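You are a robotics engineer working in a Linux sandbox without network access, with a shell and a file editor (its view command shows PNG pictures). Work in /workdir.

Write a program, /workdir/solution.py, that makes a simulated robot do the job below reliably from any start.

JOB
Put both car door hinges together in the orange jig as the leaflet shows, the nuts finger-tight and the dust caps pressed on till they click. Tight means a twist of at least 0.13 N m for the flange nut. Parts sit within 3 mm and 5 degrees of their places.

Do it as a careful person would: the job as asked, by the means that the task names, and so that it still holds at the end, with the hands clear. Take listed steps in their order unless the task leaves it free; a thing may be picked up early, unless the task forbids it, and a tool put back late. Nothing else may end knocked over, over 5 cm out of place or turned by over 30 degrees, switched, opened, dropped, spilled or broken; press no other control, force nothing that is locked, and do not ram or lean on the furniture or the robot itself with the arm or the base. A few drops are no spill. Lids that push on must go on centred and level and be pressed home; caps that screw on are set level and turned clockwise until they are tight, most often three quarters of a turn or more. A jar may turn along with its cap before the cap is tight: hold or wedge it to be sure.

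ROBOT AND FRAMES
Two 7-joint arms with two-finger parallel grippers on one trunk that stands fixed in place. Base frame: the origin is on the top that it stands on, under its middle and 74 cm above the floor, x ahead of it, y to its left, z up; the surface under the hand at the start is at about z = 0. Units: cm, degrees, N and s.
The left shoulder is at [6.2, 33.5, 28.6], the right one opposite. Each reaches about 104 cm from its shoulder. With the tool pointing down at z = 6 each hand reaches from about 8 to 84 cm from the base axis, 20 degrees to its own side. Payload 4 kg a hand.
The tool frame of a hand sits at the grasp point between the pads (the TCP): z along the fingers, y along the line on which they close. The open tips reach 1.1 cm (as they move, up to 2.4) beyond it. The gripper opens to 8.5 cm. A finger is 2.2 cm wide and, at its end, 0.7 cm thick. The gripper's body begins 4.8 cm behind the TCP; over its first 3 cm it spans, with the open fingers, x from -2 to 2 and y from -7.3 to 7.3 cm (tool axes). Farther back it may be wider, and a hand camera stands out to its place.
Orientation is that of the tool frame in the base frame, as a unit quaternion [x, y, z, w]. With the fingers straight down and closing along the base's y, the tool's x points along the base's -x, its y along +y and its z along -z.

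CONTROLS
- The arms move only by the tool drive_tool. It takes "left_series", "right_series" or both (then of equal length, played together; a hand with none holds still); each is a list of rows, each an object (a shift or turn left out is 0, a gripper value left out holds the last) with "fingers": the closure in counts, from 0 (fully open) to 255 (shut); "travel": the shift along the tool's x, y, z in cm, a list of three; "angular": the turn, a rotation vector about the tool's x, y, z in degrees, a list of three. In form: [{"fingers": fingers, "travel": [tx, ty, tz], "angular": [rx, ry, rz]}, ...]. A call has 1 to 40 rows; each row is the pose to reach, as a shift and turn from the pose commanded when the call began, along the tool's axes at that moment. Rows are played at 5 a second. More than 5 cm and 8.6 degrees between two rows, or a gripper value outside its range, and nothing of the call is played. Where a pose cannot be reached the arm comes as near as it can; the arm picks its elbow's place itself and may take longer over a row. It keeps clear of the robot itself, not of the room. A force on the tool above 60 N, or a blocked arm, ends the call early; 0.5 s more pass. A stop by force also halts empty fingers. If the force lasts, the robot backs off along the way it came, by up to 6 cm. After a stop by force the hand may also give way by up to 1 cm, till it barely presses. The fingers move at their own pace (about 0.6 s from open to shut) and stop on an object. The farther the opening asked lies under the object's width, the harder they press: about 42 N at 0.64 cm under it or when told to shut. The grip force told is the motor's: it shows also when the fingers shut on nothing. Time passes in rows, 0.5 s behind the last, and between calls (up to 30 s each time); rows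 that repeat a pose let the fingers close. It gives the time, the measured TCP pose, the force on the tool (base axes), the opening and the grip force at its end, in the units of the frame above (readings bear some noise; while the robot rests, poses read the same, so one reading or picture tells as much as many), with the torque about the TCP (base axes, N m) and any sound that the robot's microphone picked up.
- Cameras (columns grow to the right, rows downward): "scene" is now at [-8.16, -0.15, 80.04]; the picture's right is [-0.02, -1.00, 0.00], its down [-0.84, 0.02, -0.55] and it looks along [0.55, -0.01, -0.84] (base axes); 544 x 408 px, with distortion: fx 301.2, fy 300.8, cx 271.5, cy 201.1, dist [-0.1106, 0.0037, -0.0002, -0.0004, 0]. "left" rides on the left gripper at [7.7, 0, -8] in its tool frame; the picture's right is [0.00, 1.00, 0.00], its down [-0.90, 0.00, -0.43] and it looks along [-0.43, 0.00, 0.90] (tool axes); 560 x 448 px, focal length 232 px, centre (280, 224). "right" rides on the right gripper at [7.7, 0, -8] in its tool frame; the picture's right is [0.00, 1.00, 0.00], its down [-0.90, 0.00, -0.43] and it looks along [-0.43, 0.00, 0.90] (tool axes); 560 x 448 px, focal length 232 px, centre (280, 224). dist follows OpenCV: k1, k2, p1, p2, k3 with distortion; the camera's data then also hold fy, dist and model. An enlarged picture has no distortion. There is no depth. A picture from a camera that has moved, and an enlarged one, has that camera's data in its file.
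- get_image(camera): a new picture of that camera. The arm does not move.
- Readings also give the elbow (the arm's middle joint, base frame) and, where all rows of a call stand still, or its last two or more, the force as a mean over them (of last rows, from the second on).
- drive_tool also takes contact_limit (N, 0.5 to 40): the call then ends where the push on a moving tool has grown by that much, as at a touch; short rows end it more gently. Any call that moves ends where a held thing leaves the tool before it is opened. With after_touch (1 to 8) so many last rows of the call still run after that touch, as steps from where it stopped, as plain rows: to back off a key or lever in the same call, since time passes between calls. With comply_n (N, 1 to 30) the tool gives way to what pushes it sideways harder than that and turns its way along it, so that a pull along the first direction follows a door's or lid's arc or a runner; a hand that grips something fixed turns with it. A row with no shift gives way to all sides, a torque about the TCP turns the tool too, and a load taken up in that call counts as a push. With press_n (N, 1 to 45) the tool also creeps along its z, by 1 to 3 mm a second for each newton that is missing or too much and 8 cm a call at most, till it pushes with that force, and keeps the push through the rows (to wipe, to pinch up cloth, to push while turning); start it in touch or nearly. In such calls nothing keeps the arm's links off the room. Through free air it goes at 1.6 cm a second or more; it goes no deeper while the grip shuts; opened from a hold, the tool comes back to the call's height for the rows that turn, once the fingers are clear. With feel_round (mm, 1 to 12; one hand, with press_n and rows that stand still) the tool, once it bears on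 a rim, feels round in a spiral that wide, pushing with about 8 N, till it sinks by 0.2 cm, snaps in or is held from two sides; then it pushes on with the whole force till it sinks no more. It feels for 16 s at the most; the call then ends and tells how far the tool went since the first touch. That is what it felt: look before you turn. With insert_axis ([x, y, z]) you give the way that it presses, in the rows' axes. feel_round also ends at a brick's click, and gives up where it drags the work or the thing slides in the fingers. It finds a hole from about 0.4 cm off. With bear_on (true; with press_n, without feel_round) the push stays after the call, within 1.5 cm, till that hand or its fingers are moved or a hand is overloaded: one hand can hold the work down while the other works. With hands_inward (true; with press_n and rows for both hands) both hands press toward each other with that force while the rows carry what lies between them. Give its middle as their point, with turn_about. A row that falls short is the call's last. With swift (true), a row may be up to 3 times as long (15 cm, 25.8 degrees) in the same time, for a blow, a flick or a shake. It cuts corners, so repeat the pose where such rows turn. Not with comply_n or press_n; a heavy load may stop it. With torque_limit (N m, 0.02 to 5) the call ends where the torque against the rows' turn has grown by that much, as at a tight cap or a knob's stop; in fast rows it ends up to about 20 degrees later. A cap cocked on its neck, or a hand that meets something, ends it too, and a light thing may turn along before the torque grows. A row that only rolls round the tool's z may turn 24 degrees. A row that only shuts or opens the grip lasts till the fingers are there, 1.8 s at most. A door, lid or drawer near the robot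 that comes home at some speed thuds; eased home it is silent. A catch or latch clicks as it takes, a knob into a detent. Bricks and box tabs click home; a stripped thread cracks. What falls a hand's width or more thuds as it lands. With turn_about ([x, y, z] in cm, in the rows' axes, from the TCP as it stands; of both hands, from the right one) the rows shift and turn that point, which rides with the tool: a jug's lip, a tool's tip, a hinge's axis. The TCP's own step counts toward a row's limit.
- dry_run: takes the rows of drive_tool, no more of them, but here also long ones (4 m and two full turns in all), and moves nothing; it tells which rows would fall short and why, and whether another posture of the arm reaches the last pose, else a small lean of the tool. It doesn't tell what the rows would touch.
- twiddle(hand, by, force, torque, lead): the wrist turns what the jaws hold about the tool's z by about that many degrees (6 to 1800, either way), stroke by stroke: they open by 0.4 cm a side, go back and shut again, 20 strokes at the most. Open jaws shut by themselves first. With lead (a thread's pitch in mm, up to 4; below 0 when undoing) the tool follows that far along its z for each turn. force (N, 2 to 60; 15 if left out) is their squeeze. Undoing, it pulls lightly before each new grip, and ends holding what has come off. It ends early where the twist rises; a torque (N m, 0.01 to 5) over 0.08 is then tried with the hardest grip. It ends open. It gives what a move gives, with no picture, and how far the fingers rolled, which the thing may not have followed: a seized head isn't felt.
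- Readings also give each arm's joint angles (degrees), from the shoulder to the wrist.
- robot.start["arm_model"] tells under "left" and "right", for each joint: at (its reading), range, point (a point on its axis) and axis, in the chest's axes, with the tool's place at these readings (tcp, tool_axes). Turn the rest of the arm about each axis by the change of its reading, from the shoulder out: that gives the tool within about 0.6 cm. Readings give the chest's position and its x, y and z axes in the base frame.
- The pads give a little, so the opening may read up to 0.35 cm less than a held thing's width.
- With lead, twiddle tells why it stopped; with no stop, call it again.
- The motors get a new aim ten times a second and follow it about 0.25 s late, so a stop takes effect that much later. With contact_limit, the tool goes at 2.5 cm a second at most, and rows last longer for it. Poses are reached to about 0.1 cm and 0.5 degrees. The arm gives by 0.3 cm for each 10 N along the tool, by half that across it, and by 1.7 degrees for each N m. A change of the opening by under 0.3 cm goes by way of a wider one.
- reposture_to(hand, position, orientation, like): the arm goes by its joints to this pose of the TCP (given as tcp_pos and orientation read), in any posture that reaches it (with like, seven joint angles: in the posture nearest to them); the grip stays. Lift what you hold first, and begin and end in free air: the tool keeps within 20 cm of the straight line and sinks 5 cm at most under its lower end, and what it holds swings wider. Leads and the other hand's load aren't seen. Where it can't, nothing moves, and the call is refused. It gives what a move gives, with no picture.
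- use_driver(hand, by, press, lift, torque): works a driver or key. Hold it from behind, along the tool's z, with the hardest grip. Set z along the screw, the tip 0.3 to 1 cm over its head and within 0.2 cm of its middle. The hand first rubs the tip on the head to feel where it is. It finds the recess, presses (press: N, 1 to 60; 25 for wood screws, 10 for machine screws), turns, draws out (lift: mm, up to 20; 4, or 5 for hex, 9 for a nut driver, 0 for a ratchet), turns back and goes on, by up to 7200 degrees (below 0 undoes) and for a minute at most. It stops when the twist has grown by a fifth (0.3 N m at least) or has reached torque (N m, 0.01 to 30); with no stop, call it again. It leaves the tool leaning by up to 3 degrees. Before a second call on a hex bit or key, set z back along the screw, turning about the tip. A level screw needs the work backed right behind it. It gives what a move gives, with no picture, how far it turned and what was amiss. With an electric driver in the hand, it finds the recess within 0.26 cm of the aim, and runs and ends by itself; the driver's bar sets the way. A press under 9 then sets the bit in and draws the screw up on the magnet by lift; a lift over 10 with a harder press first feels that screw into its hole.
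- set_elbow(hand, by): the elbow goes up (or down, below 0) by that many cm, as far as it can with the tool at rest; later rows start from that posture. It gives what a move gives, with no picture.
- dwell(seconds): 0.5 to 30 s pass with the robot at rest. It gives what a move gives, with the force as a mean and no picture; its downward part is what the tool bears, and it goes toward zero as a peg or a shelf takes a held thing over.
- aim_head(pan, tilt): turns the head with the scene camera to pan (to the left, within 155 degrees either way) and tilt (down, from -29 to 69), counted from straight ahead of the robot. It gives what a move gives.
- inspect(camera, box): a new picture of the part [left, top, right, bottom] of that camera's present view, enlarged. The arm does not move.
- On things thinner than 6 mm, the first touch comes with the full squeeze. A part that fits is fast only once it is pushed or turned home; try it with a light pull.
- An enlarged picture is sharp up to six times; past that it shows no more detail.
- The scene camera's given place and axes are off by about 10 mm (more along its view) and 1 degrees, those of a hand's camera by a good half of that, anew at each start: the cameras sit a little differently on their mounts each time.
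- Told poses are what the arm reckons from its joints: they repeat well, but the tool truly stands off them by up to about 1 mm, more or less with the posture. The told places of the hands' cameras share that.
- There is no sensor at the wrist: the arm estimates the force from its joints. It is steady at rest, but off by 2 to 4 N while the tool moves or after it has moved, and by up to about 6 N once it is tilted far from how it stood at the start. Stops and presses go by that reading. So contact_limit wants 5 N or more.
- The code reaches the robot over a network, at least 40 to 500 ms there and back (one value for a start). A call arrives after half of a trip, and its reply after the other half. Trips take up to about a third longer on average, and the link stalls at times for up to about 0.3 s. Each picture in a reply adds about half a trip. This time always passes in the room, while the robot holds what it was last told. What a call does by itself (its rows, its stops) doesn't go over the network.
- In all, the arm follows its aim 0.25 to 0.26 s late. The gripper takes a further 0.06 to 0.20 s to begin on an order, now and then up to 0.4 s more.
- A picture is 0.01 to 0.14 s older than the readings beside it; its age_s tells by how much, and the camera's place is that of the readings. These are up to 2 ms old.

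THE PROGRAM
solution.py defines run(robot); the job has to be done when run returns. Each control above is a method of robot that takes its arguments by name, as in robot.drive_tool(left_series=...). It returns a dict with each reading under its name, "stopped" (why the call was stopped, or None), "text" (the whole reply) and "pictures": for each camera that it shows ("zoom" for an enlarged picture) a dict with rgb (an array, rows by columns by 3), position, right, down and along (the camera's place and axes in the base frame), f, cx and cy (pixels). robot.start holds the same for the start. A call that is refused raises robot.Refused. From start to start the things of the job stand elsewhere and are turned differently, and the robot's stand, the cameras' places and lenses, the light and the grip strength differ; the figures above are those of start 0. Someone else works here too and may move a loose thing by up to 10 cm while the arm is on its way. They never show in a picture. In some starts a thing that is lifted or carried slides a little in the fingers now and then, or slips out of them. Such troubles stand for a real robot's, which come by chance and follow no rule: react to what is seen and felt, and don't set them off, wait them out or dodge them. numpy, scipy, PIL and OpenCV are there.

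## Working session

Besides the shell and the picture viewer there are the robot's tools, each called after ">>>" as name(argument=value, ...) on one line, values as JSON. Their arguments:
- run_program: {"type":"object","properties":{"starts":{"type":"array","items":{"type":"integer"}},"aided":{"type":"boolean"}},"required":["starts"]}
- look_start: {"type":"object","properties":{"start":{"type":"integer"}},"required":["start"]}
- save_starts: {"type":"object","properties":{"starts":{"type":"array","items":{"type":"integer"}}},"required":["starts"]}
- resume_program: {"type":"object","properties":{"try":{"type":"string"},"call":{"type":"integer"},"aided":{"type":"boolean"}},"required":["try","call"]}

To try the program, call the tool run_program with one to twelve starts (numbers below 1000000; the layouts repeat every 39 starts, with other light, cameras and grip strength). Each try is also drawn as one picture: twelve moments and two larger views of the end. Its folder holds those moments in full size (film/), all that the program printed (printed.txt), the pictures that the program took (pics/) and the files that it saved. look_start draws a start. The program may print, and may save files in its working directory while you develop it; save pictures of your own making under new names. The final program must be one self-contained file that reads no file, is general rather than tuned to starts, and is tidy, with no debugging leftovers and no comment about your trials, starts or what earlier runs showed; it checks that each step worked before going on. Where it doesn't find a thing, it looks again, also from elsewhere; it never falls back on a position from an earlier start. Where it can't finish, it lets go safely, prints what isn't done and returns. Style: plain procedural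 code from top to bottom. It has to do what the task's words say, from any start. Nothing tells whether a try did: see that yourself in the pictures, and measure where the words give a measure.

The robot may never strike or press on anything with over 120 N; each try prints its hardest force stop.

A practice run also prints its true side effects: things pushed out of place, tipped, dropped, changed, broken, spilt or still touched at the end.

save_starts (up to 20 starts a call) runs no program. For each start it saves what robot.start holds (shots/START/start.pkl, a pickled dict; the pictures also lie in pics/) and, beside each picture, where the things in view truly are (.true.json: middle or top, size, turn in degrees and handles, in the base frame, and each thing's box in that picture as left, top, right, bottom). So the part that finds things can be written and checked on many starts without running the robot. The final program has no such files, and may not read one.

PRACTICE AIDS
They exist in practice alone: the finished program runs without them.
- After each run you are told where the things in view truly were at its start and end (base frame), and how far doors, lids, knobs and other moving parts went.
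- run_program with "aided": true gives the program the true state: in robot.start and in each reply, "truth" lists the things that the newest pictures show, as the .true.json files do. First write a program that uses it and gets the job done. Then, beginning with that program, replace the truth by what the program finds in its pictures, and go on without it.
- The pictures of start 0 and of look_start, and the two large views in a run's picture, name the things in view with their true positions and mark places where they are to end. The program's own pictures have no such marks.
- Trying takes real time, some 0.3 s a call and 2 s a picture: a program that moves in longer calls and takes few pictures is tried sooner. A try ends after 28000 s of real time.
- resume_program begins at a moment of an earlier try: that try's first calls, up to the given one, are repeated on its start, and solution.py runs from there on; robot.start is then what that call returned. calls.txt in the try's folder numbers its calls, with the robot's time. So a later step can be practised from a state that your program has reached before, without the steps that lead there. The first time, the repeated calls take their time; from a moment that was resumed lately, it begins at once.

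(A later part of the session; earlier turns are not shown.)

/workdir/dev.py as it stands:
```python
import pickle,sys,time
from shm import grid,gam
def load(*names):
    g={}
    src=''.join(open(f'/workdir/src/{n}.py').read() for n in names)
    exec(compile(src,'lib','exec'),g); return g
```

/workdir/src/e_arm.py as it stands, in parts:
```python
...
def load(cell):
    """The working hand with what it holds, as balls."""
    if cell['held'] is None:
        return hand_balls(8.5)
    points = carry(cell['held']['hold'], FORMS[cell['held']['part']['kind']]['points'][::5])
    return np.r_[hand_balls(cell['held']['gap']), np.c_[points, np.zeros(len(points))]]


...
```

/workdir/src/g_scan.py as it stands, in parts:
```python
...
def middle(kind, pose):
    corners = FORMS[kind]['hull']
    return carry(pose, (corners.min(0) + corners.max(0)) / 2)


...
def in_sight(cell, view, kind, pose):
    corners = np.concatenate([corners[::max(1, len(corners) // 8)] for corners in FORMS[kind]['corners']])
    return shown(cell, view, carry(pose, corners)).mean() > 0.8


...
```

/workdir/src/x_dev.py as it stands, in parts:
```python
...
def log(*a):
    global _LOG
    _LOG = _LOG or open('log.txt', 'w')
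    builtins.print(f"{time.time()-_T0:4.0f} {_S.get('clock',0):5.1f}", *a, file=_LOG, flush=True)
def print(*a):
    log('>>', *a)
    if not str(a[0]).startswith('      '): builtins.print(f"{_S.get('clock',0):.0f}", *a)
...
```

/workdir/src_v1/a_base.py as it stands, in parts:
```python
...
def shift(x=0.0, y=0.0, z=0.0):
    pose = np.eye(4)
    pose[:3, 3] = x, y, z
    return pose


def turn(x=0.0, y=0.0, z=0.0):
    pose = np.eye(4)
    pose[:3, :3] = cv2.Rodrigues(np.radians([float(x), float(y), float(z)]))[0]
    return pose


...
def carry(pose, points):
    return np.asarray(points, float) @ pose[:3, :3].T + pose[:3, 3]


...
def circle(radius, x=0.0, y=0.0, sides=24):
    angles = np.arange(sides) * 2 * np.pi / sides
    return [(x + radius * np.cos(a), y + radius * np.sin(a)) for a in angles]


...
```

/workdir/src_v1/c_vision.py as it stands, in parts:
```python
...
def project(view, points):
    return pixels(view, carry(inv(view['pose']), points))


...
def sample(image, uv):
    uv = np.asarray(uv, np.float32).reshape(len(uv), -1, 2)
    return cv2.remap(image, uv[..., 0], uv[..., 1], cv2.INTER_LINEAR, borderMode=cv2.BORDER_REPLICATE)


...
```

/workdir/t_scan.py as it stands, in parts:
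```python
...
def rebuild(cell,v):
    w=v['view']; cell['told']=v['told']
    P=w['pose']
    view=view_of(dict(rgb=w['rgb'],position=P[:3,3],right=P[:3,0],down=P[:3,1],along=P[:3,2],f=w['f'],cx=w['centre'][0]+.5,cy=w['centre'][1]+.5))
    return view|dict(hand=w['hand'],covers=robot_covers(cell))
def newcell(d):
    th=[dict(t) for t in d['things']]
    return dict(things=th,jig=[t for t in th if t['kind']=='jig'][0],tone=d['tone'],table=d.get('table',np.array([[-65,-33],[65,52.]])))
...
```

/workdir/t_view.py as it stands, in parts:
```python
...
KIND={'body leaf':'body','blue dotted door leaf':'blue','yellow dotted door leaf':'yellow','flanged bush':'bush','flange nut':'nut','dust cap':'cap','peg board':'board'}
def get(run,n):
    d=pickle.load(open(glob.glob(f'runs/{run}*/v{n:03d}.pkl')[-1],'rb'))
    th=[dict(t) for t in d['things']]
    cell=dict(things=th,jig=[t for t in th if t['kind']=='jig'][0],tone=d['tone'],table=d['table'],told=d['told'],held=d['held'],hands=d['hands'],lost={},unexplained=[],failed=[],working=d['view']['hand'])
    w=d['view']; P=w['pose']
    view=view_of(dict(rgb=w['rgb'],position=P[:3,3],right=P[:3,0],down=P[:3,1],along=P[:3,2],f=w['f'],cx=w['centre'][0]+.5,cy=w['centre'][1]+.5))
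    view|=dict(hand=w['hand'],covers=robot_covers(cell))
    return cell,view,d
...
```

```bash
cd /workdir && export OMP_NUM_THREADS=1 OPENBLAS_NUM_THREADS=1 && grep -n "INSTALL\|>>\|plan \|held \|fitted\|lower ->\|STOP" runs/019_start99/log.txt | sed 's/J \[[^]]*\]//' | cut -c1-150 | sed -n '1,17p'; sed -n '140,170p' runs/019_start99/log.txt | cut -c1-260; grep -n "closed to\|VIEW" runs/019_start114/log.txt | sed -n '10,30p'; grep -B12 "closed to" runs/019_start114/log.txt | grep "plan \|lower\|drive . 1 \|>>" | cut -c1-150;  grep -B12 "closed to" runs/019_start84/log.txt | grep "plan \|lower\|drive . 1 \|>>" | cut -c1-150
```

```text
90: 258 226.2 INSTALL body -1 call 102
91: 258 226.2   plan body [44.05, 40.76, 0.0] h-165 l0 left cost 4.6 w0.58 g1.48 tilt 0/0 True
95: 265 233.7   plan body [44.15, 40.81, -0.0] h-165 l0 left cost 3.8 w0.58 g1.48 tilt 0/0 True
98: 271 240.5   lower -> 0.03 [0.02, 0.06]
103: 285 247.6   held  [-0.01, -0.0, 0.07] [0.0, 0.0, 0.1] trim -0.02
107: 294 253.4   lower -> 0.12 [0.03, 0.07]
112: 301 258.7   fitted body [-0.02, 0.02, 0.02] lean 0.5 s 0.65
113: 301 258.7 INSTALL body 1 call 121
114: 301 258.7   plan body [36.58, -42.82, -0.0] h69 l0 right cost 6.9 w0.58 g1.48 tilt 0/0 True
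120: 314 272.0   plan body [36.5, -42.77, 0.0] h70 l0 right cost 4.6 w0.58 g1.48 tilt 0/0 True
123: 319 279.2   lower -> 0.06 [-0.04, -0.07]
129: 340 290.3   held  [-0.25, -0.0, 0.07] [-0.0, 0.0, 0.1] trim 0.13
133: 347 296.2   lower -> 0.15 [0.04, 0.02]
138: 353 301.4   fitted body [0.02, 0.05, 0.01] lean 0.1 s 0.65
139: 353 301.4 INSTALL bush -1 call 144
143: 360 306.8   plan bush [17.57, 39.41, 1.55] h-70 l0 right cost 9.4 w1.58 g2.13 tilt 20/20 False
148: 374 320.0 >> Trying anew: the right arm has no clear way.
 357 306.8 drive r 17  [26.97, -38.06, 35.3] F [1.0, 1.0, 0.0] g 8.51 J [-118, 39, -135, 113, 21, 82, 39]  
 358 306.8 VIEW 30 call 147 search right 60
 359 306.8   scan: nut0.64 nut0.53 nut0.55 board0.50 bush0.68 bush0.60 nut0.66 yellow0.62 board0.86 bush0.67 bush0.70 odd []
 360 306.8   plan bush [17.57, 39.41, 1.55] h-70 l0 right cost 9.4 w1.58 g2.13 tilt 20/20 False
 363 306.8    dry right hand would fall short: row 22, 23, 24, 25 (row 22: joint 4 at its end (1 is at the shoulder); short by 1.0 cm and 1.0 degrees; another posture of the arm reaches the last pose)
 366 313.4 drive r 12  [57.44, -26.83, 62.15] F [0.0, 0.0, -1.0] g 8.51 J [-120, -7, -112, 61, -16, 72, 12]  
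 372 320.0 repos r 0  [57.52, -26.7, 62.03] F [0.0, 0.0, 4.0] g 8.51 J [-6, 2, -14, 63, 1, 70, 0]  
 374 320.0    dry right hand would fall short: row 22, 23, 24, 25, 26, 27, 28 (row 22: joint 4 at its end (1 is at the shoulder); short by 1.2 cm and 2.0 degrees; another posture of the arm reaches the last pose)
 374 320.0 >> Trying anew: the right arm has no clear way.
 375 320.0   plan bush [17.57, 39.41, 1.55] h-70 l0 right cost 9.4 w1.58 g2.13 tilt 20/20 False
 379 320.0    dry right hand would fall short: row 22, 23, 24, 25, 26, 27, 28 (row 22: joint 4 at its end (1 is at the shoulder); short by 1.2 cm and 1.0 degrees; another posture of the arm reaches the last pose)
 380 323.2 drive r 1  [57.51, -26.71, 61.94] F [1.0, -0.0, 2.0] g 8.51 J [-6, 3, -14, 62, 1, 70, 0]  
 382 323.2    dry right hand would fall short: row 22, 23, 24, 25, 26, 27, 28 (row 22: joint 4 at its end (1 is at the shoulder); short by 1.6 cm and 2.0 degrees; another posture of the arm reaches the last pose)
 382 323.2 >> Trying anew: the right arm has no clear way.
 384 323.2   plan bush [17.57, 39.41, 1.55] h-70 l0 left cost 13.5 w1.58 g2.13 tilt 30/30 False
 386 327.1 drive r 1  [57.49, -26.61, 61.97] F [1.0, 3.0, 2.0] g 8.51 J [-6, 2, -14, 63, 1, 69, 0]  
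 390 332.5 drive l 21  [18.42, 40.03, 12.66] F [1.0, -1.0, 0.0] g 8.47 J [-18, 22, 18, 132, -7, 57, 7]  
 392 332.5 VIEW 31 call 161 look_again left 18
 392 332.5   scan: nut0.64 nut0.53 nut0.55 nut0.66 yellow0.62 board0.86 bush0.67 bush0.70 board0.60 bush0.60 bush0.49 odd []
 394 332.5   plan bush [17.5, 39.45, 1.55] h-70 l0 left cost 11.4 w1.58 g2.13 tilt 30/30 False
 398 337.7 drive l 5  [18.54, 40.2, 8.96] F [-0.0, -0.0, 1.0] g 2.2 J [-20, 29, 17, 134, -9, 49, 10]  
 401 341.5 drive l 15 {'contact_limit': 8} [18.55, 40.2, 4.49] F [1.0, -1.0, 1.0] g 2.2 J [-22, 37, 14, 135, -13, 40, 13]  
 401 341.5   lower -> -0.01 [0.0, 0.03]
 403 343.0 drive l 1  [18.57, 40.22, 4.59] F [1.0, 2.0, 8.0] g 1.44 J [-22, 37, 14, 135, -12, 40, 13]  
 404 344.1 drive l 3  [18.64, 40.2, 4.98] F [-0.0, -1.0, 0.0] g 0.0 J [-21, 36, 15, 135, -12, 41, 13] STOP stopped in row 2 (left hand): the held thing left the tool 
 404 344.1 >> Trying anew: stopped in row 2 (left hand): the held thing left the tool; the commanded pose is now the measured one.
 406 346.2 drive l 6  [18.63, 40.26, 10.96] F [0.0, 0.0, -0.0] g 0.0 J [-19, 25, 17, 133, -8, 54, 9]  
 406 347.4 drive l 1  [18.62, 40.26, 10.95] F [0.0, -0.0, -0.0] g 2.09 J [-19, 25, 17, 133, -8, 54, 9]  
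 410 351.5 drive l 13  [21.5, 31.08, 35.2] F [-1.0, 2.0, -1.0] g 8.51 J [9, -18, -15, 114, 9, 90, -83]  
 411 351.5 VIEW 32 call 171 search left 60
 412 351.5   scan: nut0.64 nut0.55 yellow0.62 board0.86 bush0.67 bush0.70 board0.70 bush0.59 bush0.80 blue0.55 nut0.50 odd []
32: 110  86.1 VIEW 9 call 40 search right 60
35: 118  92.6 VIEW 10 call 43 search right 60
38: 125  98.0 VIEW 11 call 46 search right 60
41: 132 103.7 VIEW 12 call 49 search right 60
46: 145 116.5 VIEW 13 call 55 search left 60
50: 156 128.2 VIEW 14 call 60 search right 60
53: 161 132.2 VIEW 15 call 63 search right 60
56: 169 138.3 VIEW 16 call 66 search right 60
61: 174 143.1 VIEW 17 call 69 look_again right 18
70: 192 155.9 VIEW 18 call 77 insert right 14
79: 206 166.2 VIEW 19 call 85 confirm right 14
85: 219 179.1 VIEW 20 call 90 look_again left 18
94: 240 193.2 VIEW 21 call 98 insert left 14
104: 286 220.6 VIEW 22 call 107 confirm left 14
109: 290 223.6 VIEW 23 call 110 look_again left 18
118: 305 236.1 VIEW 24 call 118 insert left 9
128: 318 246.8 VIEW 25 call 126 confirm left 14
134: 325 251.7 VIEW 26 call 129 look_again left 18
142: 335 261.5 >> Trying anew: the fingers closed to 0.0 cm on the bush.
146: 341 266.9 VIEW 27 call 138 look_again left 18
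154: 355 280.9 >> Trying anew: the fingers closed to 0.0 cm on the bush.
 319 246.8   plan bush [23.82, 41.72, 1.55] h-128 l0 left cost 7.3 w1.58 g2.48 tilt 20/20 False
 325 251.7   plan bush [23.97, 41.59, 1.55] h-128 l0 left cost 6.6 w1.58 g2.48 tilt 20/20 False
 332 258.7   lower -> 0.04 [-0.02, 0.04]
 334 259.9 drive l 1  [24.93, 41.99, 4.9] F [4.0, -2.0, 12.0] g 0.0 J [-34, 33, -13, 131, 12, 37, -10]  
 335 261.5 drive l 1  [24.93, 42.0, 4.92] F [-1.0, 1.0, -1.0] g 2.47 J [-34, 33, -13, 131, 12, 37, -10]  
 335 261.5 >> Trying anew: the fingers closed to 0.0 cm on the bush.
 337 263.4   plan bush [23.97, 41.59, 1.55] h-128 l0 left cost 7.1 w1.58 g2.48 tilt 20/20 False
 341 266.9   plan bush [23.92, 41.64, 1.55] h-128 l0 left cost 7.1 w1.58 g2.48 tilt 20/20 False
 346 273.3   lower -> -0.03 [-0.01, -0.0]
 353 279.1 drive l 1  [24.32, 42.55, 4.88] F [-1.0, 1.0, 12.0] g 0.0 J [-47, 32, -8, 134, -10, 32, -18]  
 355 280.9 drive l 1  [24.34, 42.59, 4.88] F [-0.0, -2.0, -0.0] g 2.47 J [-47, 32, -8, 134, -10, 33, -18]  
 355 280.9 >> Trying anew: the fingers closed to 0.0 cm on the bush.
 413 332.7   plan blue [10.98, 6.05, 0.0] h76 l0 left cost 6.3 w0.6 g1.5 tilt 20/20 False
 422 340.1   plan blue [11.2, 5.96, 0.0] h75 l0 left cost 5.0 w0.6 g1.5 tilt 20/20 False
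 428 347.5   lower -> -0.03 [0.0, -0.06]
 429 348.6 drive l 1  [12.04, 1.47, 4.56] F [1.0, -2.0, 0.0] g 0.0 J [44, 41, -28, 119, 3, 36, -56]  
 430 349.8 drive l 1  [12.04, 1.46, 4.66] F [0.0, -2.0, 0.0] g 1.48 J [44, 40, -28, 119, 3, 36, -56]  
 430 349.8 >> Trying anew: the fingers closed to 0.0 cm on the blue.
 332 279.3   plan bush [19.98, -46.65, 1.55] h74 l0 right cost 6.4 w1.58 g2.48 tilt 20/20 False
 340 288.1   plan bush [19.92, -46.51, 1.55] h75 l0 right cost 5.4 w1.58 g2.48 tilt 20/20 False
 346 294.6   lower -> 0.04 [0.01, -0.03]
 348 295.7 drive r 1  [20.65, -47.27, 4.91] F [0.0, -2.0, 10.0] g 0.0 J [-42, 32, 4, 132, -3, 36, 3]  
 349 297.3 drive r 1  [20.67, -47.29, 4.93] F [-1.0, 0.0, 1.0] g 2.49 J [-42, 32, 4, 132, -3, 36, 3]  
 349 297.3 >> Trying anew: the fingers closed to 0.0 cm on the bush.
```

```bash
cd /workdir && grep -n "INSTALL\|>>\|plan \|held \|fitted\|lower ->\|STOP\|dry" runs/019_start84/log.txt | sed 's/J \[[^]]*\]//' | cut -c1-190 | sed -n '12,190p' | grep -v "lower -> -\?0\.[01]" 
```

```text
120: 289 242.8   plan body [41.24, -43.52, 0.0] h-174 l0 right cost 7.6 w6.32 g7.22 tilt 0/0 True
125: 298 253.3   plan body [41.35, -43.53, 0.0] h-174 l0 right cost 5.5 w6.32 g7.22 tilt 0/0 True
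134: 318 270.7   held  [-0.08, 0.0, 0.07] [-0.0, 0.1, -0.0] trim 0.02
143: 331 279.3   fitted body [0.0, 0.01, 0.02] lean 0.7 s 0.69
144: 331 279.3 INSTALL bush -1 call 144
145: 332 279.3   plan bush [19.98, -46.65, 1.55] h74 l0 right cost 6.4 w1.58 g2.48 tilt 20/20 False
150: 340 288.1   plan bush [19.92, -46.51, 1.55] h75 l0 right cost 5.4 w1.58 g2.48 tilt 20/20 False
156: 349 297.3 >> Trying anew: the fingers closed to 0.0 cm on the bush.
158: 351 299.1   plan bush [19.92, -46.51, 1.55] h75 l0 right cost 5.9 w1.58 g2.48 tilt 20/20 False
162: 355 302.2   plan bush [19.89, -46.5, 1.55] h75 l0 right cost 5.9 w1.58 g2.48 tilt 20/20 False
173: 379 320.3   plan bush [38.52, -4.03, 0.0] h60 l0 left cost 2.5 w1.58 g2.48 tilt 0/0 True
178: 388 329.5   plan bush [38.5, -3.95, -0.0] h0 l0 left cost 0.7 w1.58 g2.48 tilt 0/0 True
186: 401 341.0   held  [0.1, 0.0, 0.07] [-0.0, -0.1, 0.0] trim -0.19
197: 413 350.3   fitted bush [0.0, -0.06, -0.01] lean 0.1 s 0.75
198: 413 350.3 INSTALL bush 1 call 188
199: 414 350.3   plan bush [30.36, 22.18, 1.55] h75 l0 right cost 3.0 w1.58 g2.48 tilt 0/0 True
204: 425 361.6   plan bush [30.4, 22.03, 1.55] h74 l0 right cost 0.9 w1.58 g2.48 tilt 0/0 True
212: 436 372.3   held  [0.01, -0.0, 0.07] [0.0, -0.1, -0.0] trim 0.06
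223: 448 382.1   fitted bush [-0.02, 0.02, -0.02] lean 0.2 s 0.72
224: 448 382.1 INSTALL blue -1 call 209
225: 449 382.1   plan blue [12.68, -54.1, -0.0] h39 l0 right cost 4.5 w0.6 g1.5 tilt 10/10 False
229: 455 388.6   plan blue [12.62, -54.07, -0.0] h39 l0 right cost 3.2 w0.6 g1.5 tilt 10/10 False
240: 484 408.5   plan blue [37.91, -1.99, 0.0] h60 l0 left cost 2.6 w0.6 g1.5 tilt 0/0 True
245: 495 417.7   plan blue [38.06, -1.8, 0.0] h60 l0 left cost 0.7 w0.6 g1.5 tilt 0/0 True
253: 513 427.8   held  [0.02, -0.0, 0.07] [0.0, 0.0, 0.0] trim 0.15
264: 529 437.0   fitted blue [-0.01, 0.06, 0.01] lean 0.2 s 0.67
265: 529 437.0 INSTALL yellow 1 call 243
266: 530 437.0   plan yellow [16.39, -25.34, -0.0] h-170 l0 left cost 9.9 w5.32 g6.22 tilt 30/30 False
268: 537 444.0 >> Trying anew: the left arm has no clear way.
269: 539 444.0   plan yellow [16.39, -25.34, -0.0] h-170 l0 right cost 10.3 w0.6 g1.5 tilt 30/30 False
274: 552 452.3   plan yellow [16.45, -25.3, 0.0] h-170 l0 right cost 7.7 w0.6 g1.5 tilt 30/30 False
285: 577 472.2   plan yellow [40.59, -3.54, 0.0] h-120 l0 right cost 2.7 w0.6 g1.5 tilt 0/0 True
289: 580 474.6   plan yellow [40.5, -3.46, -0.0] h-120 l0 right cost 2.1 w0.6 g1.5 tilt 0/0 True
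297: 596 488.2   held  [-0.07, -0.0, 0.07] [0.0, -0.0, 0.1] trim 0.04
308: 610 497.9   fitted yellow [0.02, 0.02, 0.0] lean 0.2 s 0.65
309: 610 497.9 INSTALL bush -1 call 279
310: 610 497.9   plan bush [21.31, -41.35, 2.58] h75 l180 left cost 5.9 w2.38 g3.28 tilt 10/10 False
315: 620 510.2   plan bush [21.36, -41.31, 2.58] h75 l180 left cost 3.7 w2.38 g3.28 tilt 10/10 False
326: 641 528.8   plan bush [38.52, -4.03, 1.03] h60 l180 left cost 1.4 w2.38 g3.28 tilt 0/0 True
330: 644 530.8   plan bush [38.41, -4.01, 1.03] h0 l180 left cost 1.4 w2.38 g3.28 tilt 0/0 True
338: 655 541.7   held  [0.06, -0.0, 0.07] [0.0, -0.4, -0.0] trim -0.12
349: 668 550.9   fitted bush [-0.01, 0.02, 0.0] lean 0.2 s 0.81
350: 668 550.9 INSTALL bush 1 call 313
351: 668 550.9   plan bush [31.82, 27.23, 2.58] h74 l180 right cost 4.0 w2.38 g3.28 tilt 0/0 True
356: 679 563.2   plan bush [31.92, 27.29, 2.58] h74 l180 right cost 1.9 w2.38 g3.28 tilt 0/0 True
364: 691 575.9   held  [0.07, 0.0, 0.07] [-0.0, 0.3, 0.0] trim -0.08
368: 697 581.0 drive r 13 {'contact_limit': 8} [21.24, -5.11, 7.43] F [-2.0, 0.0, 2.0] g 2.35  STOP stopped in row 13 (right hand): the force on the tool changed by as much as was asked 
369: 697 581.0   lower -> 0.23 [-0.0, -0.01]
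375: 701 584.6   fitted bush [-0.01, 0.03, 0.02] lean 0.1 s 0.83
376: 701 584.6 INSTALL nut -1 call 334
377: 701 584.6   plan nut [8.75, -8.64, -0.0] h28 l0 left cost 2.7 w1.7 g2.6 tilt 0/0 True
382: 710 596.2   plan nut [8.83, -8.48, 0.0] h24 l0 left cost 0.5 w1.7 g2.6 tilt 0/0 True
390: 722 606.5   held  [0.01, -0.0, 0.07] [0.0, 0.0, -0.0] trim 0.06
398:1019 779.8 twidd l 0 {'by': 1800, 'force': 15, 'torque': 0.2, 'lead': 1.5} [21.09, -14.89, 8.59] F [1.0, -0.0, 0.0] g 2.63  STOP the twist at the wrist rose to the torque asked for finge
401:1023 781.5   plan nut [16.53, -31.5, 0.0] h2 l0 left cost 4.3 w1.7 g2.6 tilt 10/10 False
402:1026 781.5    dry left hand would fall short: row 24, 25, 26, 27, 28, 29, 30, 31, 32 (row 24: joint 6 at its end (1 is at the shoulder); short by 0.5 cm and 4.0 degrees; another posture 
405:1035 790.2    dry left hand would fall short: row 26 (row 26: joint 4, 6 at its end (1 is at the shoulder); short by 1.2 cm and 1.0 degrees; another posture of the arm reaches the last p
406:1035 790.2 >> Trying anew: the left arm has no clear way.
407:1037 790.2   plan nut [16.53, -31.5, 0.0] h2 l0 left cost 8.8 w1.7 g2.6 tilt 10/10 False
408:1039 790.2    dry left hand would fall short: row 26 (row 26: joint 4, 6 at its end (1 is at the shoulder); short by 1.2 cm and 1.0 degrees; another posture of the arm reaches the last p
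410:1041 793.3    dry left hand would fall short: row 26 (row 26: joint 4, 6 at its end (1 is at the shoulder); short by 1.2 cm and 1.0 degrees; another posture of the arm reaches the last p
411:1041 793.3 >> Trying anew: the left arm has no clear way.
412:1043 793.3   plan nut [16.53, -31.5, 0.0] h2 l0 left cost 8.8 w2.04 g2.94 tilt 20/20 False
414:1046 796.4 >> Trying anew: the left arm has no clear way.
415:1049 796.4   plan nut [16.53, -31.5, 0.0] h2 l0 right cost 9.4 w1.7 g2.6 tilt 30/30 False
420:1062 805.6   plan nut [16.31, -31.42, 0.0] h2 l0 right cost 7.4 w1.7 g2.6 tilt 30/30 False
431:1087 827.1   plan nut [38.52, -4.03, 0.0] h-60 l0 left cost 2.2 w1.7 g2.6 tilt 0/0 True
436:1096 836.2   plan nut [38.68, -3.91, 0.0] h-1 l0 left cost 0.4 w1.7 g2.6 tilt 0/0 True
444:1111 846.6   held  [-0.01, -0.0, 0.07] [0.0, -0.1, 0.0] trim -0.03
449:1119 851.8   lower -> 0.26 [0.06, 0.03]
452:1438 1033.2 twidd l 0 {'by': 1800, 'force': 15, 'torque': 0.2, 'lead': 1.5} [21.21, -14.92, 9.31] F [1.0, 0.0, 0.0] g 0.0  STOP the grip shut on nothing fingers rolled: 372.0 | strokes: 
458:1446 1037.2   fitted nut [-0.01, -0.0, 0.01] lean 0.2 s 0.66
463:1471 1055.1 twidd l 0 {'by': 1800, 'force': 15, 'torque': 0.2, 'lead': 1.5} [21.24, -14.93, 8.44] F [2.0, -2.0, 0.0] g 2.88  STOP the twist at the wrist rose to the torque asked for fing
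469:1477 1059.0   fitted nut [-0.01, -0.0, 0.01] lean 0.3 s 0.66
470:1477 1059.0 INSTALL nut 1 call 414
471:1479 1059.0   plan nut [0.27, 16.4, 1.02] h4 l180 left cost 18.4 w2.04 g2.94 tilt 30/60 False
477:1489 1064.9 >> Trying anew: the nut is not where it was.
482:1495 1070.0   plan nut [0.17, 16.76, 0.0] h-1 l0 right cost 3.3 w1.7 g2.6 tilt 0/0 True
489:1516 1082.7 >> Trying anew: the nut is not where it was.
494:1525 1090.3   plan nut [0.28, 16.35, 0.0] h30 l0 right cost 1.2 w1.7 g2.6 tilt 0/0 True
500:1537 1094.8 >> Trying anew: the nut is not where it was.
521:1599 1141.1   plan nut [29.18, -16.73, 0.0] h13 l0 left cost 0.9 w1.7 g2.6 tilt 0/0 True
525:1604 1145.2   plan nut [29.38, -16.53, 0.0] h3 l0 left cost 0.4 w1.7 g2.6 tilt 0/0 True
533:1618 1156.5   held  [0.06, 0.0, 0.07] [-0.0, -0.0, 0.1] trim 0.1
541:1951 1329.8 twidd l 0 {'by': 1800, 'force': 15, 'torque': 0.2, 'lead': 1.5} [21.19, -5.09, 8.53] F [1.0, -1.0, 2.0] g 2.6  STOP the twist at the wrist rose to the torque asked for finger
547:1960 1336.7   fitted nut [0.01, 0.0, 0.01] lean 0.2 s 0.60
548:1960 1336.7 INSTALL cap -1 call 479
549:1960 1336.7   plan cap [43.22, -16.89, -0.0] h0 l0 left cost 0.8 w2.49 g3.39 tilt 0/0 True
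553:1965 1340.4   plan cap [43.29, -17.03, -0.0] h-0 l0 left cost 0.4 w2.49 g3.39 tilt 0/0 True
561:1979 1351.0   held  [-0.05, -0.0, 0.07] [0.0, -0.0, 0.0] trim -0.01
570:1998 1360.9   plan cap [-0.01, 16.57, -0.0] h-0 l0 right cost 4.7 w2.49 g3.39 tilt 0/0 False
575:2014 1374.4   plan cap [-0.0, 16.57, -0.0] h-0 l0 right cost 2.3 w2.49 g3.39 tilt 0/0 False
586:2041 1392.9   plan cap [38.53, -10.03, 0.0] h-90 l0 left cost 2.2 w2.49 g3.39 tilt 0/0 True
591:2052 1402.1   plan cap [38.57, -9.84, -0.0] h-0 l0 left cost 0.3 w2.49 g3.39 tilt 0/0 True
599:2068 1412.6   held  [0.0, -0.0, 0.07] [0.0, 0.0, -0.0] trim -0.13
603:2076 1416.5 drive l 10 {'contact_limit': 8} [21.21, -15.07, 10.02] F [-1.0, -0.0, 2.0] g 2.44  STOP stopped in row 5 (left hand): the force on the tool changed by as much as was asked 
604:2076 1416.5   lower -> 1.26 [0.01, -0.05]
608:2082 1419.3   held  [-0.04, 0.0, 0.07] [-0.0, 0.0, 0.0] trim -0.0
612:2092 1423.8 drive l 10 {'contact_limit': 8} [21.13, -14.99, 10.02] F [0.0, 0.0, 2.0] g 2.44  STOP stopped in row 6 (left hand): the force on the tool changed by as much as was asked 
613:2092 1423.8   lower -> 1.19 [-0.02, 0.06]
614:2119 1431.5 drive l 3 {'press_n': 9, 'feel_round': 4} [21.5, -14.69, 9.99] F [-0.0, 1.0, 1.0] g 2.44  STOP stopped in row 3 (left hand): it sank and bears again, or is held from two side
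615:2122 1432.9 drive l 8 {'contact_limit': 8} [21.49, -14.69, 9.99] F [-0.0, 1.0, 1.0] g 2.44  STOP stopped in row 4 (left hand): the force on the tool changed by as much as was asked 
616:2122 1432.9   lower -> 1.16 [-0.01, 0.0]
620:2129 1435.8   held  [-0.09, -0.0, 0.07] [0.0, 0.0, 0.0] trim 0.01
624:2137 1439.5 drive l 10 {'contact_limit': 8} [21.1, -15.11, 10.1] F [-1.0, -1.0, 3.0] g 2.44  STOP stopped in row 6 (left hand): the force on the tool changed by as much as was asked 
625:2137 1439.5   lower -> 1.2 [-0.03, -0.03]
627:2199 1458.0 drive l 8 {'contact_limit': 8} [21.66, -14.53, 9.9] F [-0.0, 1.0, 2.0] g 2.44  STOP stopped in row 4 (left hand): the force on the tool changed by as much as was asked 
628:2199 1458.0   lower -> 1.0 [0.02, 0.0]
630:2202 1459.4 >> Trying anew: the cap does not go in.
637:2219 1468.7   plan cap [38.53, -10.03, 0.0] h-0 l0 left cost 0.3 w2.49 g3.39 tilt 0/0 True
641:2222 1470.3   plan cap [38.58, -10.3, -0.0] h0 l0 left cost 0.3 w2.49 g3.39 tilt 0/0 True
649:2237 1480.5   held  [-0.05, -0.0, 0.07] [0.0, -0.0, 0.0] trim 0.0
653:2244 1484.3 drive l 10 {'contact_limit': 8} [21.2, -14.96, 9.98] F [-1.0, 0.0, 2.0] g 2.44  STOP stopped in row 5 (left hand): the force on the tool changed by as much as was asked 
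654:2244 1484.3   lower -> 1.22 [0.0, 0.06]
658:2251 1487.2   held  [-0.02, -0.0, 0.07] [0.0, 0.0, 0.0] trim 0.04
662:2259 1491.1 drive l 10 {'contact_limit': 8} [21.18, -14.97, 10.04] F [-0.0, 2.0, 0.0] g 2.44  STOP stopped in row 6 (left hand): the force on the tool changed by as much as was asked 
663:2259 1491.1   lower -> 1.21 [0.03, 0.06]
665:2316 1509.6 drive l 8 {'contact_limit': 8} [21.1, -14.92, 9.98] F [-0.0, -2.0, 1.0] g 2.44  STOP stopped in row 4 (left hand): the force on the tool changed by as much as was asked 
666:2316 1509.6   lower -> 1.15 [-0.01, 0.03]
670:2322 1512.4   held  [-0.07, 0.0, 0.07] [-0.0, 0.0, 0.0] trim -0.06
674:2330 1516.2 drive l 10 {'contact_limit': 8} [21.09, -15.12, 10.1] F [1.0, -0.0, 2.0] g 2.44  STOP stopped in row 5 (left hand): the force on the tool changed by as much as was asked 
675:2330 1516.2   lower -> 1.2 [-0.01, 0.02]
676:2356 1524.4 drive l 3 {'press_n': 9, 'feel_round': 4} [21.36, -14.84, 10.02] F [-1.0, -0.0, 1.0] g 2.44  STOP stopped in row 3 (left hand): it sank and bears again, or is held from two s
677:2360 1525.8 drive l 8 {'contact_limit': 8} [21.34, -14.88, 9.98] F [-0.0, 0.0, 1.0] g 2.44  STOP stopped in row 4 (left hand): the force on the tool changed by as much as was asked 
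678:2360 1525.8   lower -> 1.08 [-0.02, -0.04]
680:2362 1527.2 >> Trying anew: the cap does not go in.
687:2379 1536.9   plan cap [38.53, -10.03, 0.0] h0 l0 left cost 0.3 w2.49 g3.39 tilt 0/0 True
691:2382 1538.6   plan cap [38.61, -10.25, -0.0] h0 l0 left cost 0.3 w2.49 g3.39 tilt 0/0 True
699:2399 1548.8   held  [-0.01, -0.0, 0.07] [0.0, 0.0, -0.0] trim 0.02
703:2406 1552.5 drive l 10 {'contact_limit': 8} [21.19, -14.98, 10.0] F [-2.0, 1.0, 2.0] g 2.44  STOP stopped in row 5 (left hand): the force on the tool changed by as much as was asked 
704:2406 1552.5   lower -> 1.24 [-0.02, 0.01]
708:2413 1555.2   held  [-0.08, -0.0, 0.07] [0.0, 0.0, 0.0] trim 0.03
712:2421 1559.0 drive l 10 {'contact_limit': 8} [21.13, -14.97, 10.06] F [-2.0, 1.0, 4.0] g 2.44  STOP stopped in row 5 (left hand): the force on the tool changed by as much as was asked 
713:2421 1559.0   lower -> 1.23 [-0.04, 0.06]
714:2452 1568.6 drive l 3 {'press_n': 9, 'feel_round': 4} [21.27, -15.07, 9.95] F [-2.0, -0.0, 2.0] g 2.44  STOP stopped in row 3 (left hand): it sank and bears again, or is held from two si
715:2456 1570.0 drive l 8 {'contact_limit': 8} [21.26, -15.07, 9.94] F [-2.0, -1.0, 1.0] g 2.44  STOP stopped in row 4 (left hand): the force on the tool changed by as much as was asked 
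716:2456 1570.0   lower -> 1.11 [-0.01, 0.0]
720:2462 1572.9   held  [-0.09, -0.0, 0.07] [0.0, 0.0, 0.0] trim -0.05
724:2470 1576.8 drive l 10 {'contact_limit': 8} [21.18, -15.21, 10.04] F [-0.0, 0.0, 3.0] g 2.44  STOP stopped in row 6 (left hand): the force on the tool changed by as much as was asked 
725:2470 1576.8   lower -> 1.14 [0.06, -0.02]
```

```bash
cd /workdir && export OMP_NUM_THREADS=1 OPENBLAS_NUM_THREADS=1 && cat src/d_find.py | head -20 && cat > t_shade.py <<'E'
from t_view import *
import t_scan
def items():
    for f in sorted(glob.glob('runs/01[5-9]_*/v*.pkl')):
        run=f.split('/')[1]; n=int(f[-7:-4]); cell,view,d=get(run,n)
        if d['truth']: yield run,cell,view,d['truth']
    for f in sorted(glob.glob('runs/01[34]_*/col.pkl')):
        d=pickle.load(open(f,'rb')); cell=t_scan.newcell(d)
        for v in d['views']: yield f.split('/')[1],cell,t_scan.rebuild(cell,v),d['all']
R={}
for run,cell,view,truth in items():
    for t in truth:
        k=KIND.get(t['name'])
        if k in('nut','cap') and t['centre'][2]<3.5:
            pose=shift(*t['centre'])@turn(x=t['tilt'])@shift(*-middle(k,np.eye(4)))
            if not in_sight(cell,view,k,pose): continue
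            row=[]
            for kk in ('nut','cap'):
                p=shift(*t['centre'])@shift(*-middle(kk,np.eye(4)))
                pts=carry(p,np.array([(x,y,middle(kk,np.eye(4))[2]) for r in (0.3,0.6,0.85) for x,y in circle(r,sides=12)]))
                g=np.log(sample(view['smooth'],project(view,pts))[:,0,1]+4)
                ring_=np.log(sample(view['smooth'],project(view,np.array([(x,y,0) for x,y in circle(3.2,sides=24)])+np.array(t['centre'])*[1,1,0]))[:,0,1]+4)
                row=[np.percentile(g,70)-np.median(ring_), np.percentile(g,70)-np.log(np.median(view['smooth'][...,1])+4)]
            R.setdefault((k,run,t['tilt']>30),[]).append(row)
for k in sorted(R): a=np.array(R[k]); print(k,len(a),a.min(0).round(2),np.median(a,0).round(2),a.max(0).round(2))
E
python3 t_shade.py
```

```text
# ---------------------------------------------------------------- finding the table, the jig and the leaflet

def table_tone(view):
    """The warmth and brightness of the table, which fills most of the picture just ahead of the robot."""
    uv = project(view, np.stack(np.meshgrid(np.arange(10.0, 55), np.arange(-30.0, 30), 0), -1).reshape(-1, 3))
    uv = uv[within(view, uv)]
    return np.median(sample(view['warmth'], uv)), np.median(sample(view['smooth'], uv).mean(-1))


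def find_jig(view, warmth):
    """The pose of the jig, or None: an orange patch of about its size, within reach, whose edges fit."""
    wide = int(4.5 / grain(view, shift(*on_level(view, view['centre'], 0)))) | 1
    orange = (cv2.GaussianBlur(view['warmth'], (0, 0), 0.7) > warmth + 0.2).astype(np.uint8)
    orange = cv2.morphologyEx(orange, cv2.MORPH_CLOSE, np.ones((wide, wide)))
    best = 0.33, None
    for contour in cv2.findContours(orange, cv2.RETR_EXTERNAL, cv2.CHAIN_APPROX_NONE)[0]:
        centre, sides, angle = cv2.minAreaRect(on_level(view, contour[:, 0], 1.0)[:, :2].astype(np.float32))
        if 18 < max(sides) < 34 and 6 < min(sides) < 18 and norm(centre) < 90:
('cap', '013_start26', False) 3 [-1.16 -0.42] [-1.12 -0.32] [-1.04 -0.15]
('cap', '013_start26', True) 10 [-0.25 -0.42] [-0.17 -0.27] [-0.09 -0.18]
('cap', '013_start9', False) 3 [-0.28 -0.37] [-0.25 -0.21] [-0.22 -0.16]
('cap', '014_start39', False) 8 [-0.28 -0.26] [-0.24 -0.2 ] [-0.21 -0.15]
('cap', '014_start40', False) 10 [-0.29 -0.36] [-0.15 -0.17] [-0.12 -0.07]
('cap', '014_start43', False) 10 [-0.32 -0.58] [-0.28 -0.31] [-0.21 -0.18]
('cap', '014_start45', False) 7 [-0.31 -0.29] [-0.27 -0.25] [-0.22 -0.22]
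('cap', '014_start49', False) 10 [-0.28 -0.36] [-0.26 -0.26] [-0.21 -0.11]
('cap', '014_start60', False) 6 [-0.31 -0.33] [-0.28 -0.28] [-0.25 -0.26]
('cap', '014_start60', True) 7 [-0.76 -0.78] [-0.58 -0.64] [-0.41 -0.39]
('cap', '014_start67', False) 10 [-0.32 -0.36] [-0.23 -0.19] [-0.18 -0.15]
('cap', '014_start75', False) 10 [-0.27 -0.32] [-0.21 -0.2 ] [-0.19 -0.07]
('cap', '015_start64', False) 4 [-0.26 -0.29] [-0.2  -0.22] [-0.18 -0.2 ]
('cap', '015_start70', False) 18 [-0.52 -0.57] [-0.24 -0.24] [-0.18 -0.1 ]
('cap', '017_start70', False) 1 [-0.26 -0.33] [-0.26 -0.33] [-0.26 -0.33]
('cap', '018_start70', False) 5 [-0.26 -0.36] [-0.25 -0.28] [-0.23 -0.14]
('cap', '019_start114', False) 16 [-0.76 -0.8 ] [-0.23 -0.22] [-0.2  -0.09]
('cap', '019_start78', False) 52 [-0.57 -0.56] [-0.28 -0.23] [ 0.1  -0.08]
('cap', '019_start84', False) 31 [-0.46 -0.48] [-0.25 -0.26] [-0.19 -0.19]
('cap', '019_start99', False) 7 [-0.3  -0.35] [-0.28 -0.32] [-0.24 -0.08]
('cap', '019_start99', True) 11 [-0.74 -0.76] [-0.55 -0.6 ] [-0.39 -0.3 ]
('nut', '013_start26', False) 10 [0.2  0.27] [0.46 0.56] [0.58 0.7 ]
('nut', '013_start9', False) 4 [0.21 0.19] [0.33 0.34] [0.55 0.64]
('nut', '014_start39', False) 10 [0.32 0.35] [0.47 0.53] [0.74 0.74]
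('nut', '014_start40', False) 15 [0.27 0.19] [0.41 0.5 ] [0.61 0.71]
('nut', '014_start43', False) 7 [0.26 0.21] [0.44 0.48] [0.55 0.56]
('nut', '014_start45', False) 13 [0.15 0.09] [0.5  0.41] [0.67 0.76]
('nut', '014_start49', False) 8 [0.19 0.23] [0.46 0.51] [0.67 0.71]
('nut', '014_start60', False) 12 [-0.39  0.34] [0.4  0.52] [0.59 0.68]
('nut', '014_start67', False) 4 [0.33 0.34] [0.4  0.36] [0.43 0.42]
('nut', '014_start67', True) 10 [-0.09 -0.06] [-0.06  0.04] [0.17 0.12]
('nut', '014_start75', False) 2 [0.53 0.61] [0.59 0.65] [0.65 0.69]
('nut', '014_start75', True) 8 [0.36 0.36] [0.41 0.54] [0.53 0.74]
('nut', '015_start64', False) 12 [-0.02 -0.02] [0.34 0.32] [0.59 0.55]
('nut', '015_start70', False) 16 [0.19 0.21] [0.38 0.39] [0.51 0.59]
('nut', '015_start70', True) 14 [-0.09 -0.05] [0.34 0.36] [0.69 0.77]
('nut', '019_start114', False) 5 [0.09 0.03] [0.51 0.51] [0.55 0.62]
('nut', '019_start114', True) 15 [-0.45 -0.31] [0.35 0.43] [0.5  0.64]
('nut', '019_start78', False) 19 [-0.08 -0.17] [0.41 0.44] [0.62 0.67]
('nut', '019_start84', False) 19 [-0.1 -0.1] [0.27 0.26] [0.51 0.52]
('nut', '019_start99', False) 18 [-0.66  0.11] [0.13 0.44] [0.51 0.78]
```

```bash
cd /workdir && export OMP_NUM_THREADS=1 OPENBLAS_NUM_THREADS=1 && python3 - <<'E'
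import re
s=open('t_shade.py').read()
s=s.replace("row=[np.percentile(g,70)-np.median(ring_), np.percentile(g,70)-np.log(np.median(view['smooth'][...,1])+4)]",
 "row=[np.log(np.percentile(sample(view['smooth'],project(view,pts)).mean(-1),q)/cell['tone'][view['hand']][1]) for q in (50,70,85)]+[np.log(np.exp(np.median(ring_))/cell['tone'][view['hand']][1])]")
s=s.replace("print(k,len(a),a.min(0).round(2),np.median(a,0).round(2),a.max(0).round(2))","print(k,len(a),(a.max(0) if k[0]=='cap' else a.min(0)).round(2),np.median(a,0).round(2))")
open('t_shade.py','w').write(s)
E
python3 t_shade.py
```

```text
Traceback (most recent call last):
  File "/workdir/t_shade.py", line 23, in <module>
    row=[np.log(np.percentile(sample(view['smooth'],project(view,pts)).mean(-1),q)/cell['tone'][view['hand']][1]) for q in (50,70,85)]+[np.log(np.exp(np.median(ring_))/cell['tone'][view['hand']][1])]
                                                                                   ~~~~~~~~~~~~^^^^^^^^^^^^^^
KeyError: 'left'
```

```bash
cd /workdir && export OMP_NUM_THREADS=1 OPENBLAS_NUM_THREADS=1 && sed -i "s/        if d\['truth'\]: yield/        if d['truth'] and view['hand'] in cell['tone']: yield/" t_shade.py && python3 t_shade.py
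```

```text
('cap', '013_start26', False) 3 [-0.03  0.03  0.06  1.11] [-0.59 -0.51 -0.42  0.67]
('cap', '013_start26', True) 10 [-0.35 -0.31 -0.28 -0.11] [-0.5  -0.43 -0.38 -0.18]
('cap', '013_start9', False) 3 [-0.04  0.06  0.1   0.35] [-0.19 -0.15 -0.13  0.17]
('cap', '014_start39', False) 8 [-0.22 -0.16 -0.09  0.16] [-0.26 -0.19 -0.15  0.12]
('cap', '014_start40', False) 10 [-0.23 -0.15 -0.1   0.05] [-0.29 -0.24 -0.19 -0.04]
('cap', '014_start43', False) 10 [-0.17 -0.13 -0.12  0.22] [-0.46 -0.41 -0.37 -0.05]
('cap', '014_start45', False) 7 [-0.3  -0.28 -0.25  0.05] [-0.44 -0.33 -0.29 -0.07]
('cap', '014_start49', False) 10 [-0.21 -0.15 -0.13  0.16] [-0.37 -0.33 -0.28 -0.  ]
('cap', '014_start60', False) 6 [-0.19 -0.14 -0.13  0.2 ] [-0.33 -0.27 -0.23  0.08]
('cap', '014_start60', True) 7 [-0.4  -0.37 -0.33  0.18] [-0.76 -0.64 -0.58  0.1 ]
('cap', '014_start67', False) 10 [-0.19 -0.14 -0.08  0.23] [-0.29 -0.21 -0.14  0.06]
('cap', '014_start75', False) 10 [-0.09 -0.    0.01  0.27] [-0.27 -0.21 -0.17  0.08]
('cap', '015_start64', False) 4 [-0.17 -0.12 -0.06  0.15] [-0.32 -0.3  -0.28  0.01]
('cap', '015_start70', False) 15 [-0.14 -0.09 -0.07  0.2 ] [-0.31 -0.23 -0.18  0.04]
('cap', '017_start70', False) 1 [-0.44 -0.38 -0.29 -0.05] [-0.44 -0.38 -0.29 -0.05]
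('cap', '018_start70', False) 5 [-0.19 -0.13 -0.09  0.16] [-0.32 -0.28 -0.25  0.02]
('cap', '019_start114', False) 14 [-0.25 -0.19 -0.12  0.1 ] [-0.38 -0.28 -0.21  0.04]
('cap', '019_start78', False) 51 [-0.25 -0.18 -0.13  0.16] [-0.42 -0.37 -0.34  0.  ]
('cap', '019_start84', False) 29 [-0.39 -0.36 -0.34  0.02] [-0.6  -0.5  -0.46 -0.17]
('cap', '019_start99', False) 5 [-0.3  -0.25 -0.22  0.05] [-0.46 -0.45 -0.41 -0.09]
('cap', '019_start99', True) 9 [-0.57 -0.55 -0.51  0.05] [-0.73 -0.71 -0.7  -0.06]
('nut', '013_start26', False) 10 [-0.23  0.2   0.32 -0.11] [0.09 0.49 0.54 0.04]
('nut', '013_start9', False) 4 [-0.03  0.25  0.31  0.11] [0.28 0.47 0.59 0.2 ]
('nut', '014_start39', False) 10 [-0.12  0.34  0.42 -0.07] [0.23 0.52 0.58 0.13]
('nut', '014_start40', False) 15 [-0.46  0.14  0.19 -0.18] [0.06 0.45 0.5  0.01]
('nut', '014_start43', False) 7 [-0.37 -0.06  0.04 -0.24] [0.23 0.42 0.49 0.06]
('nut', '014_start45', False) 13 [-0.21  0.03  0.07 -0.16] [ 0.09  0.43  0.49 -0.02]
('nut', '014_start49', False) 8 [-0.25  0.16  0.25 -0.05] [0.19 0.47 0.54 0.06]
('nut', '014_start60', False) 12 [-0.04  0.32  0.38  0.11] [0.32 0.56 0.63 0.22]
('nut', '014_start67', False) 4 [-0.29  0.15  0.25 -0.21] [-0.04  0.27  0.31 -0.07]
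('nut', '014_start67', True) 10 [-0.15 -0.07  0.01 -0.02] [-0.06  0.02  0.06  0.12]
('nut', '014_start75', False) 2 [0.52 0.69 0.77 0.15] [0.55 0.73 0.79 0.18]
('nut', '014_start75', True) 8 [0.1  0.44 0.51 0.09] [0.2  0.52 0.57 0.17]
('nut', '015_start64', False) 10 [-0.85 -0.04  0.18 -0.12] [-0.07  0.25  0.4   0.01]
('nut', '015_start70', False) 14 [-0.46  0.06  0.15 -0.16] [-0.06  0.36  0.43  0.  ]
('nut', '015_start70', True) 14 [-0.43 -0.11 -0.04 -0.17] [-0.06  0.31  0.48  0.03]
('nut', '019_start114', False) 5 [-0.29  0.02  0.08 -0.18] [-0.05  0.48  0.57  0.01]
('nut', '019_start114', True) 13 [-0.53 -0.41  0.05 -0.12] [-0.01  0.31  0.4   0.12]
('nut', '019_start78', False) 18 [-0.87 -0.24 -0.09 -0.12] [-0.16  0.33  0.39  0.  ]
('nut', '019_start84', False) 17 [-0.88 -0.35 -0.09 -0.36] [-0.31  0.06  0.14 -0.09]
('nut', '019_start99', False) 16 [-0.45  0.06  0.16 -0.15] [0.07 0.36 0.42 0.4 ]
```

```bash
cd /workdir && export OMP_NUM_THREADS=1 OPENBLAS_NUM_THREADS=1 && cat t_plan.py && python3 - <<'E'
import pickle,glob
s=pickle.load(open(sorted(glob.glob('shots/*/start.pkl'))[0],'rb'))
for j in s['arm_model']['left']['joints'] if 'joints' in s['arm_model']['left'] else s['arm_model']['left']: print(j)
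E
grep -A14 "on the blue" runs/019_start114/log.txt | grep "plan\|VIEW\|scan" | cut -c1-150; grep -B14 "cannot carry" runs/019_start84/log.txt | grep "plan\|dry" | cut -c1-250
```

```text
import pickle,glob,json,numpy as np,sys,time
from dev import *
g=load('a_base','b_forms','c_vision','d_find','e_arm','g_scan','h_plan'); globals().update(g)
KIND={'body leaf':'body','blue dotted door leaf':'blue','yellow dotted door leaf':'yellow','flanged bush':'bush','flange nut':'nut','dust cap':'cap','peg board':'board'}
J=pickle.load(open('jigs.pkl','rb'))
def world(s):
    T=[]
    for f in glob.glob(f'shots/{s}/pics/*.true.json')+glob.glob(f'shots/{s}/*.true.json'):
        for t in json.load(open(f))['things']:
            if all(t['name']!=u['name'] or norm(np.subtract(t['centre'],u['centre']))>1 for u in T): T.append(t)
    jig=J[s]; jig=shift(*jig[:2,3])@turn(z=heading(jig))
    cell=dict(things=[dict(kind='post', pose=np.eye(4))] + [dict(kind='base', pose=shift(*shoulder(hand)[:2])) for hand in HANDS],working=None,failed=[],unexplained=[],table=np.array([[-65,-33],[65,52.]]),told={})
    cell['jig']=dict(kind='jig',pose=jig); wall=jig@shift(y=52)
    cell['things']+=[cell['jig'],dict(kind='wall',pose=wall)]
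    cell['hands']=[hand for hand in HANDS if carry(inv(wall), shoulder(hand))[1] < -18]
    for h in HANDS:
        cell['told'][h+'_tcp_pos']=parked(h)[:3,3]; cell['told'][h+'_orientation']=Rotation.from_matrix(parked(h)[:3,:3]).as_quat()
    for t in T:
        if t['name']=='leaflet': cell['things'].append(dict(kind='leaflet',pose=shift(*t['centre'][:2])@turn(z=t['yaw'])))
        if t['name'] not in KIND: continue
        k=KIND[t['name']]; tl=180-t['tilt'] if k=='bush' else t['tilt']
        R=turn(z=t['yaw']+(30 if k=='nut' else 0))@turn(x=tl)
        if 10<tl<170:
            d=carry(inv(jig),t['centre']); R=turn(z=heading(jig)+(0 if d[1]<0 and abs(d[0])<12 else 90*np.sign(d[0])))@turn(x=tl)
        P=shift(*t['centre'])@R@shift(*-middle(k,np.eye(4)))
        low=carry(P,FORMS[k]['hull'])[:,2].min(); P=shift(z=min((0,.77,1.02,1.55),key=lambda z:abs(z-low))-low)@P
        cell['things'].append(dict(kind=k,pose=P))
    for b in loose(cell,'bush'):
        for bo in loose(cell,'board'):
            for x,y in PEGS:
                q=carry(bo['pose'],(x,y,0))
                if norm(q[:2]-b['pose'][:2,3])<.5: b['pose'][:2,3]=q[:2]
    return cell
if __name__=='__main__':
  for s in map(int,sys.argv[1:]):
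    cell=world(s); out=[]; t0=time.time()
    for name,kinds,place in STEPS:
        for side,kind in zip((-1,1),kinds):
            goal=seat(cell,side,place)
            parts=sorted(loose(cell,kind),key=lambda p:(p['pose'][2,2]*goal[2,2]<.9,norm(p['pose'][:3,3]-goal[:3,3])))
            if kind=='bush': parts=[p for p in parts if p['pose'][2,2]*goal[2,2]>.9]
            if not parts: out.append(kind+':-'); cell['things'].append(dict(kind=kind,pose=goal,side=side)); continue
            part=parts[0]; txt=kind+':'
            for k in range(5):
                job=plan_fit(cell,part,goal)
                if job: txt+=f"{job['hand'][0]}{job['cost']:.0f}"+(f"w{job['width']}" if job['width'] not in(.58,.6,1.58,2.38,1.7,2.49) else '')+('t' if job['gap']-job['width']<.7 else ''); break
                job=plan_hop(cell,part,goal[2,:3])
                if not job: txt+='FAIL'; break
                P=job['place']@job['hold']; low=carry(P,FORMS[kind]['hull'])[:,2].min(); part['pose']=shift(z=-low)@P
                txt+=f"[{job['hand'][0]}{job['cost']:.0f} w{job['width']} {180-lean(job['grasp']):.0f}/{180-lean(job['place']):.0f} d{low:.1f}]"
            part['pose']=goal; part['side']=side; out.append(txt)
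    print(s,' '.join(out),f'{time.time()-t0:.0f}s',flush=True)
at
range
point
axis
slides
tcp
tool_axes
 432 351.9   plan blue [11.2, 5.96, 0.0] h75 l0 left cost 5.1 w0.6 g1.5 tilt 10/10 False
 435 354.9 VIEW 33 call 188 look_again left 18
 435 354.9   scan: nut0.63 cap0.83 yellow0.65 cap0.88 nut0.63 board0.74 bush0.68 board0.75 bush0.69 odd [[23.0, -18.0, 0.0], [24.0, 40.0, 0.0], [7.0, 
 437 354.9 VIEW 34 call 189 look_again left 60
 438 354.9   scan: nut0.63 cap0.83 cap0.88 board0.74 bush0.68 board0.75 bush0.69 yellow0.59 blue0.58 nut0.50 odd [[23.0, -18.0, 0.0], [24.0, 40.0, 0.0
 440 354.9   plan blue [8.08, -1.39, -0.0] h50 l0 left cost 6.1 w0.6 g1.5 tilt 20/20 False
 445 361.3 VIEW 35 call 192 look_again left 18
 445 361.3   scan: nut0.63 cap0.83 cap0.88 board0.74 bush0.68 board0.75 bush0.69 yellow0.59 nut0.50 blue0.66 odd [[23.0, -18.0, 0.0], [24.0, 40.0, 0.0
 446 361.3   plan blue [8.07, -1.48, 0.0] h49 l0 left cost 5.9 w0.6 g1.5 tilt 20/20 False
 235 196.4   plan yellow [16.39, -25.31, -0.0] h-171 l0 right cost 9.1 w0.6 g1.5 tilt 30/30 False
 246 205.4   plan yellow [16.39, -25.34, -0.0] h-170 l0 right cost 8.1 w0.6 g1.5 tilt 40/40 False
```

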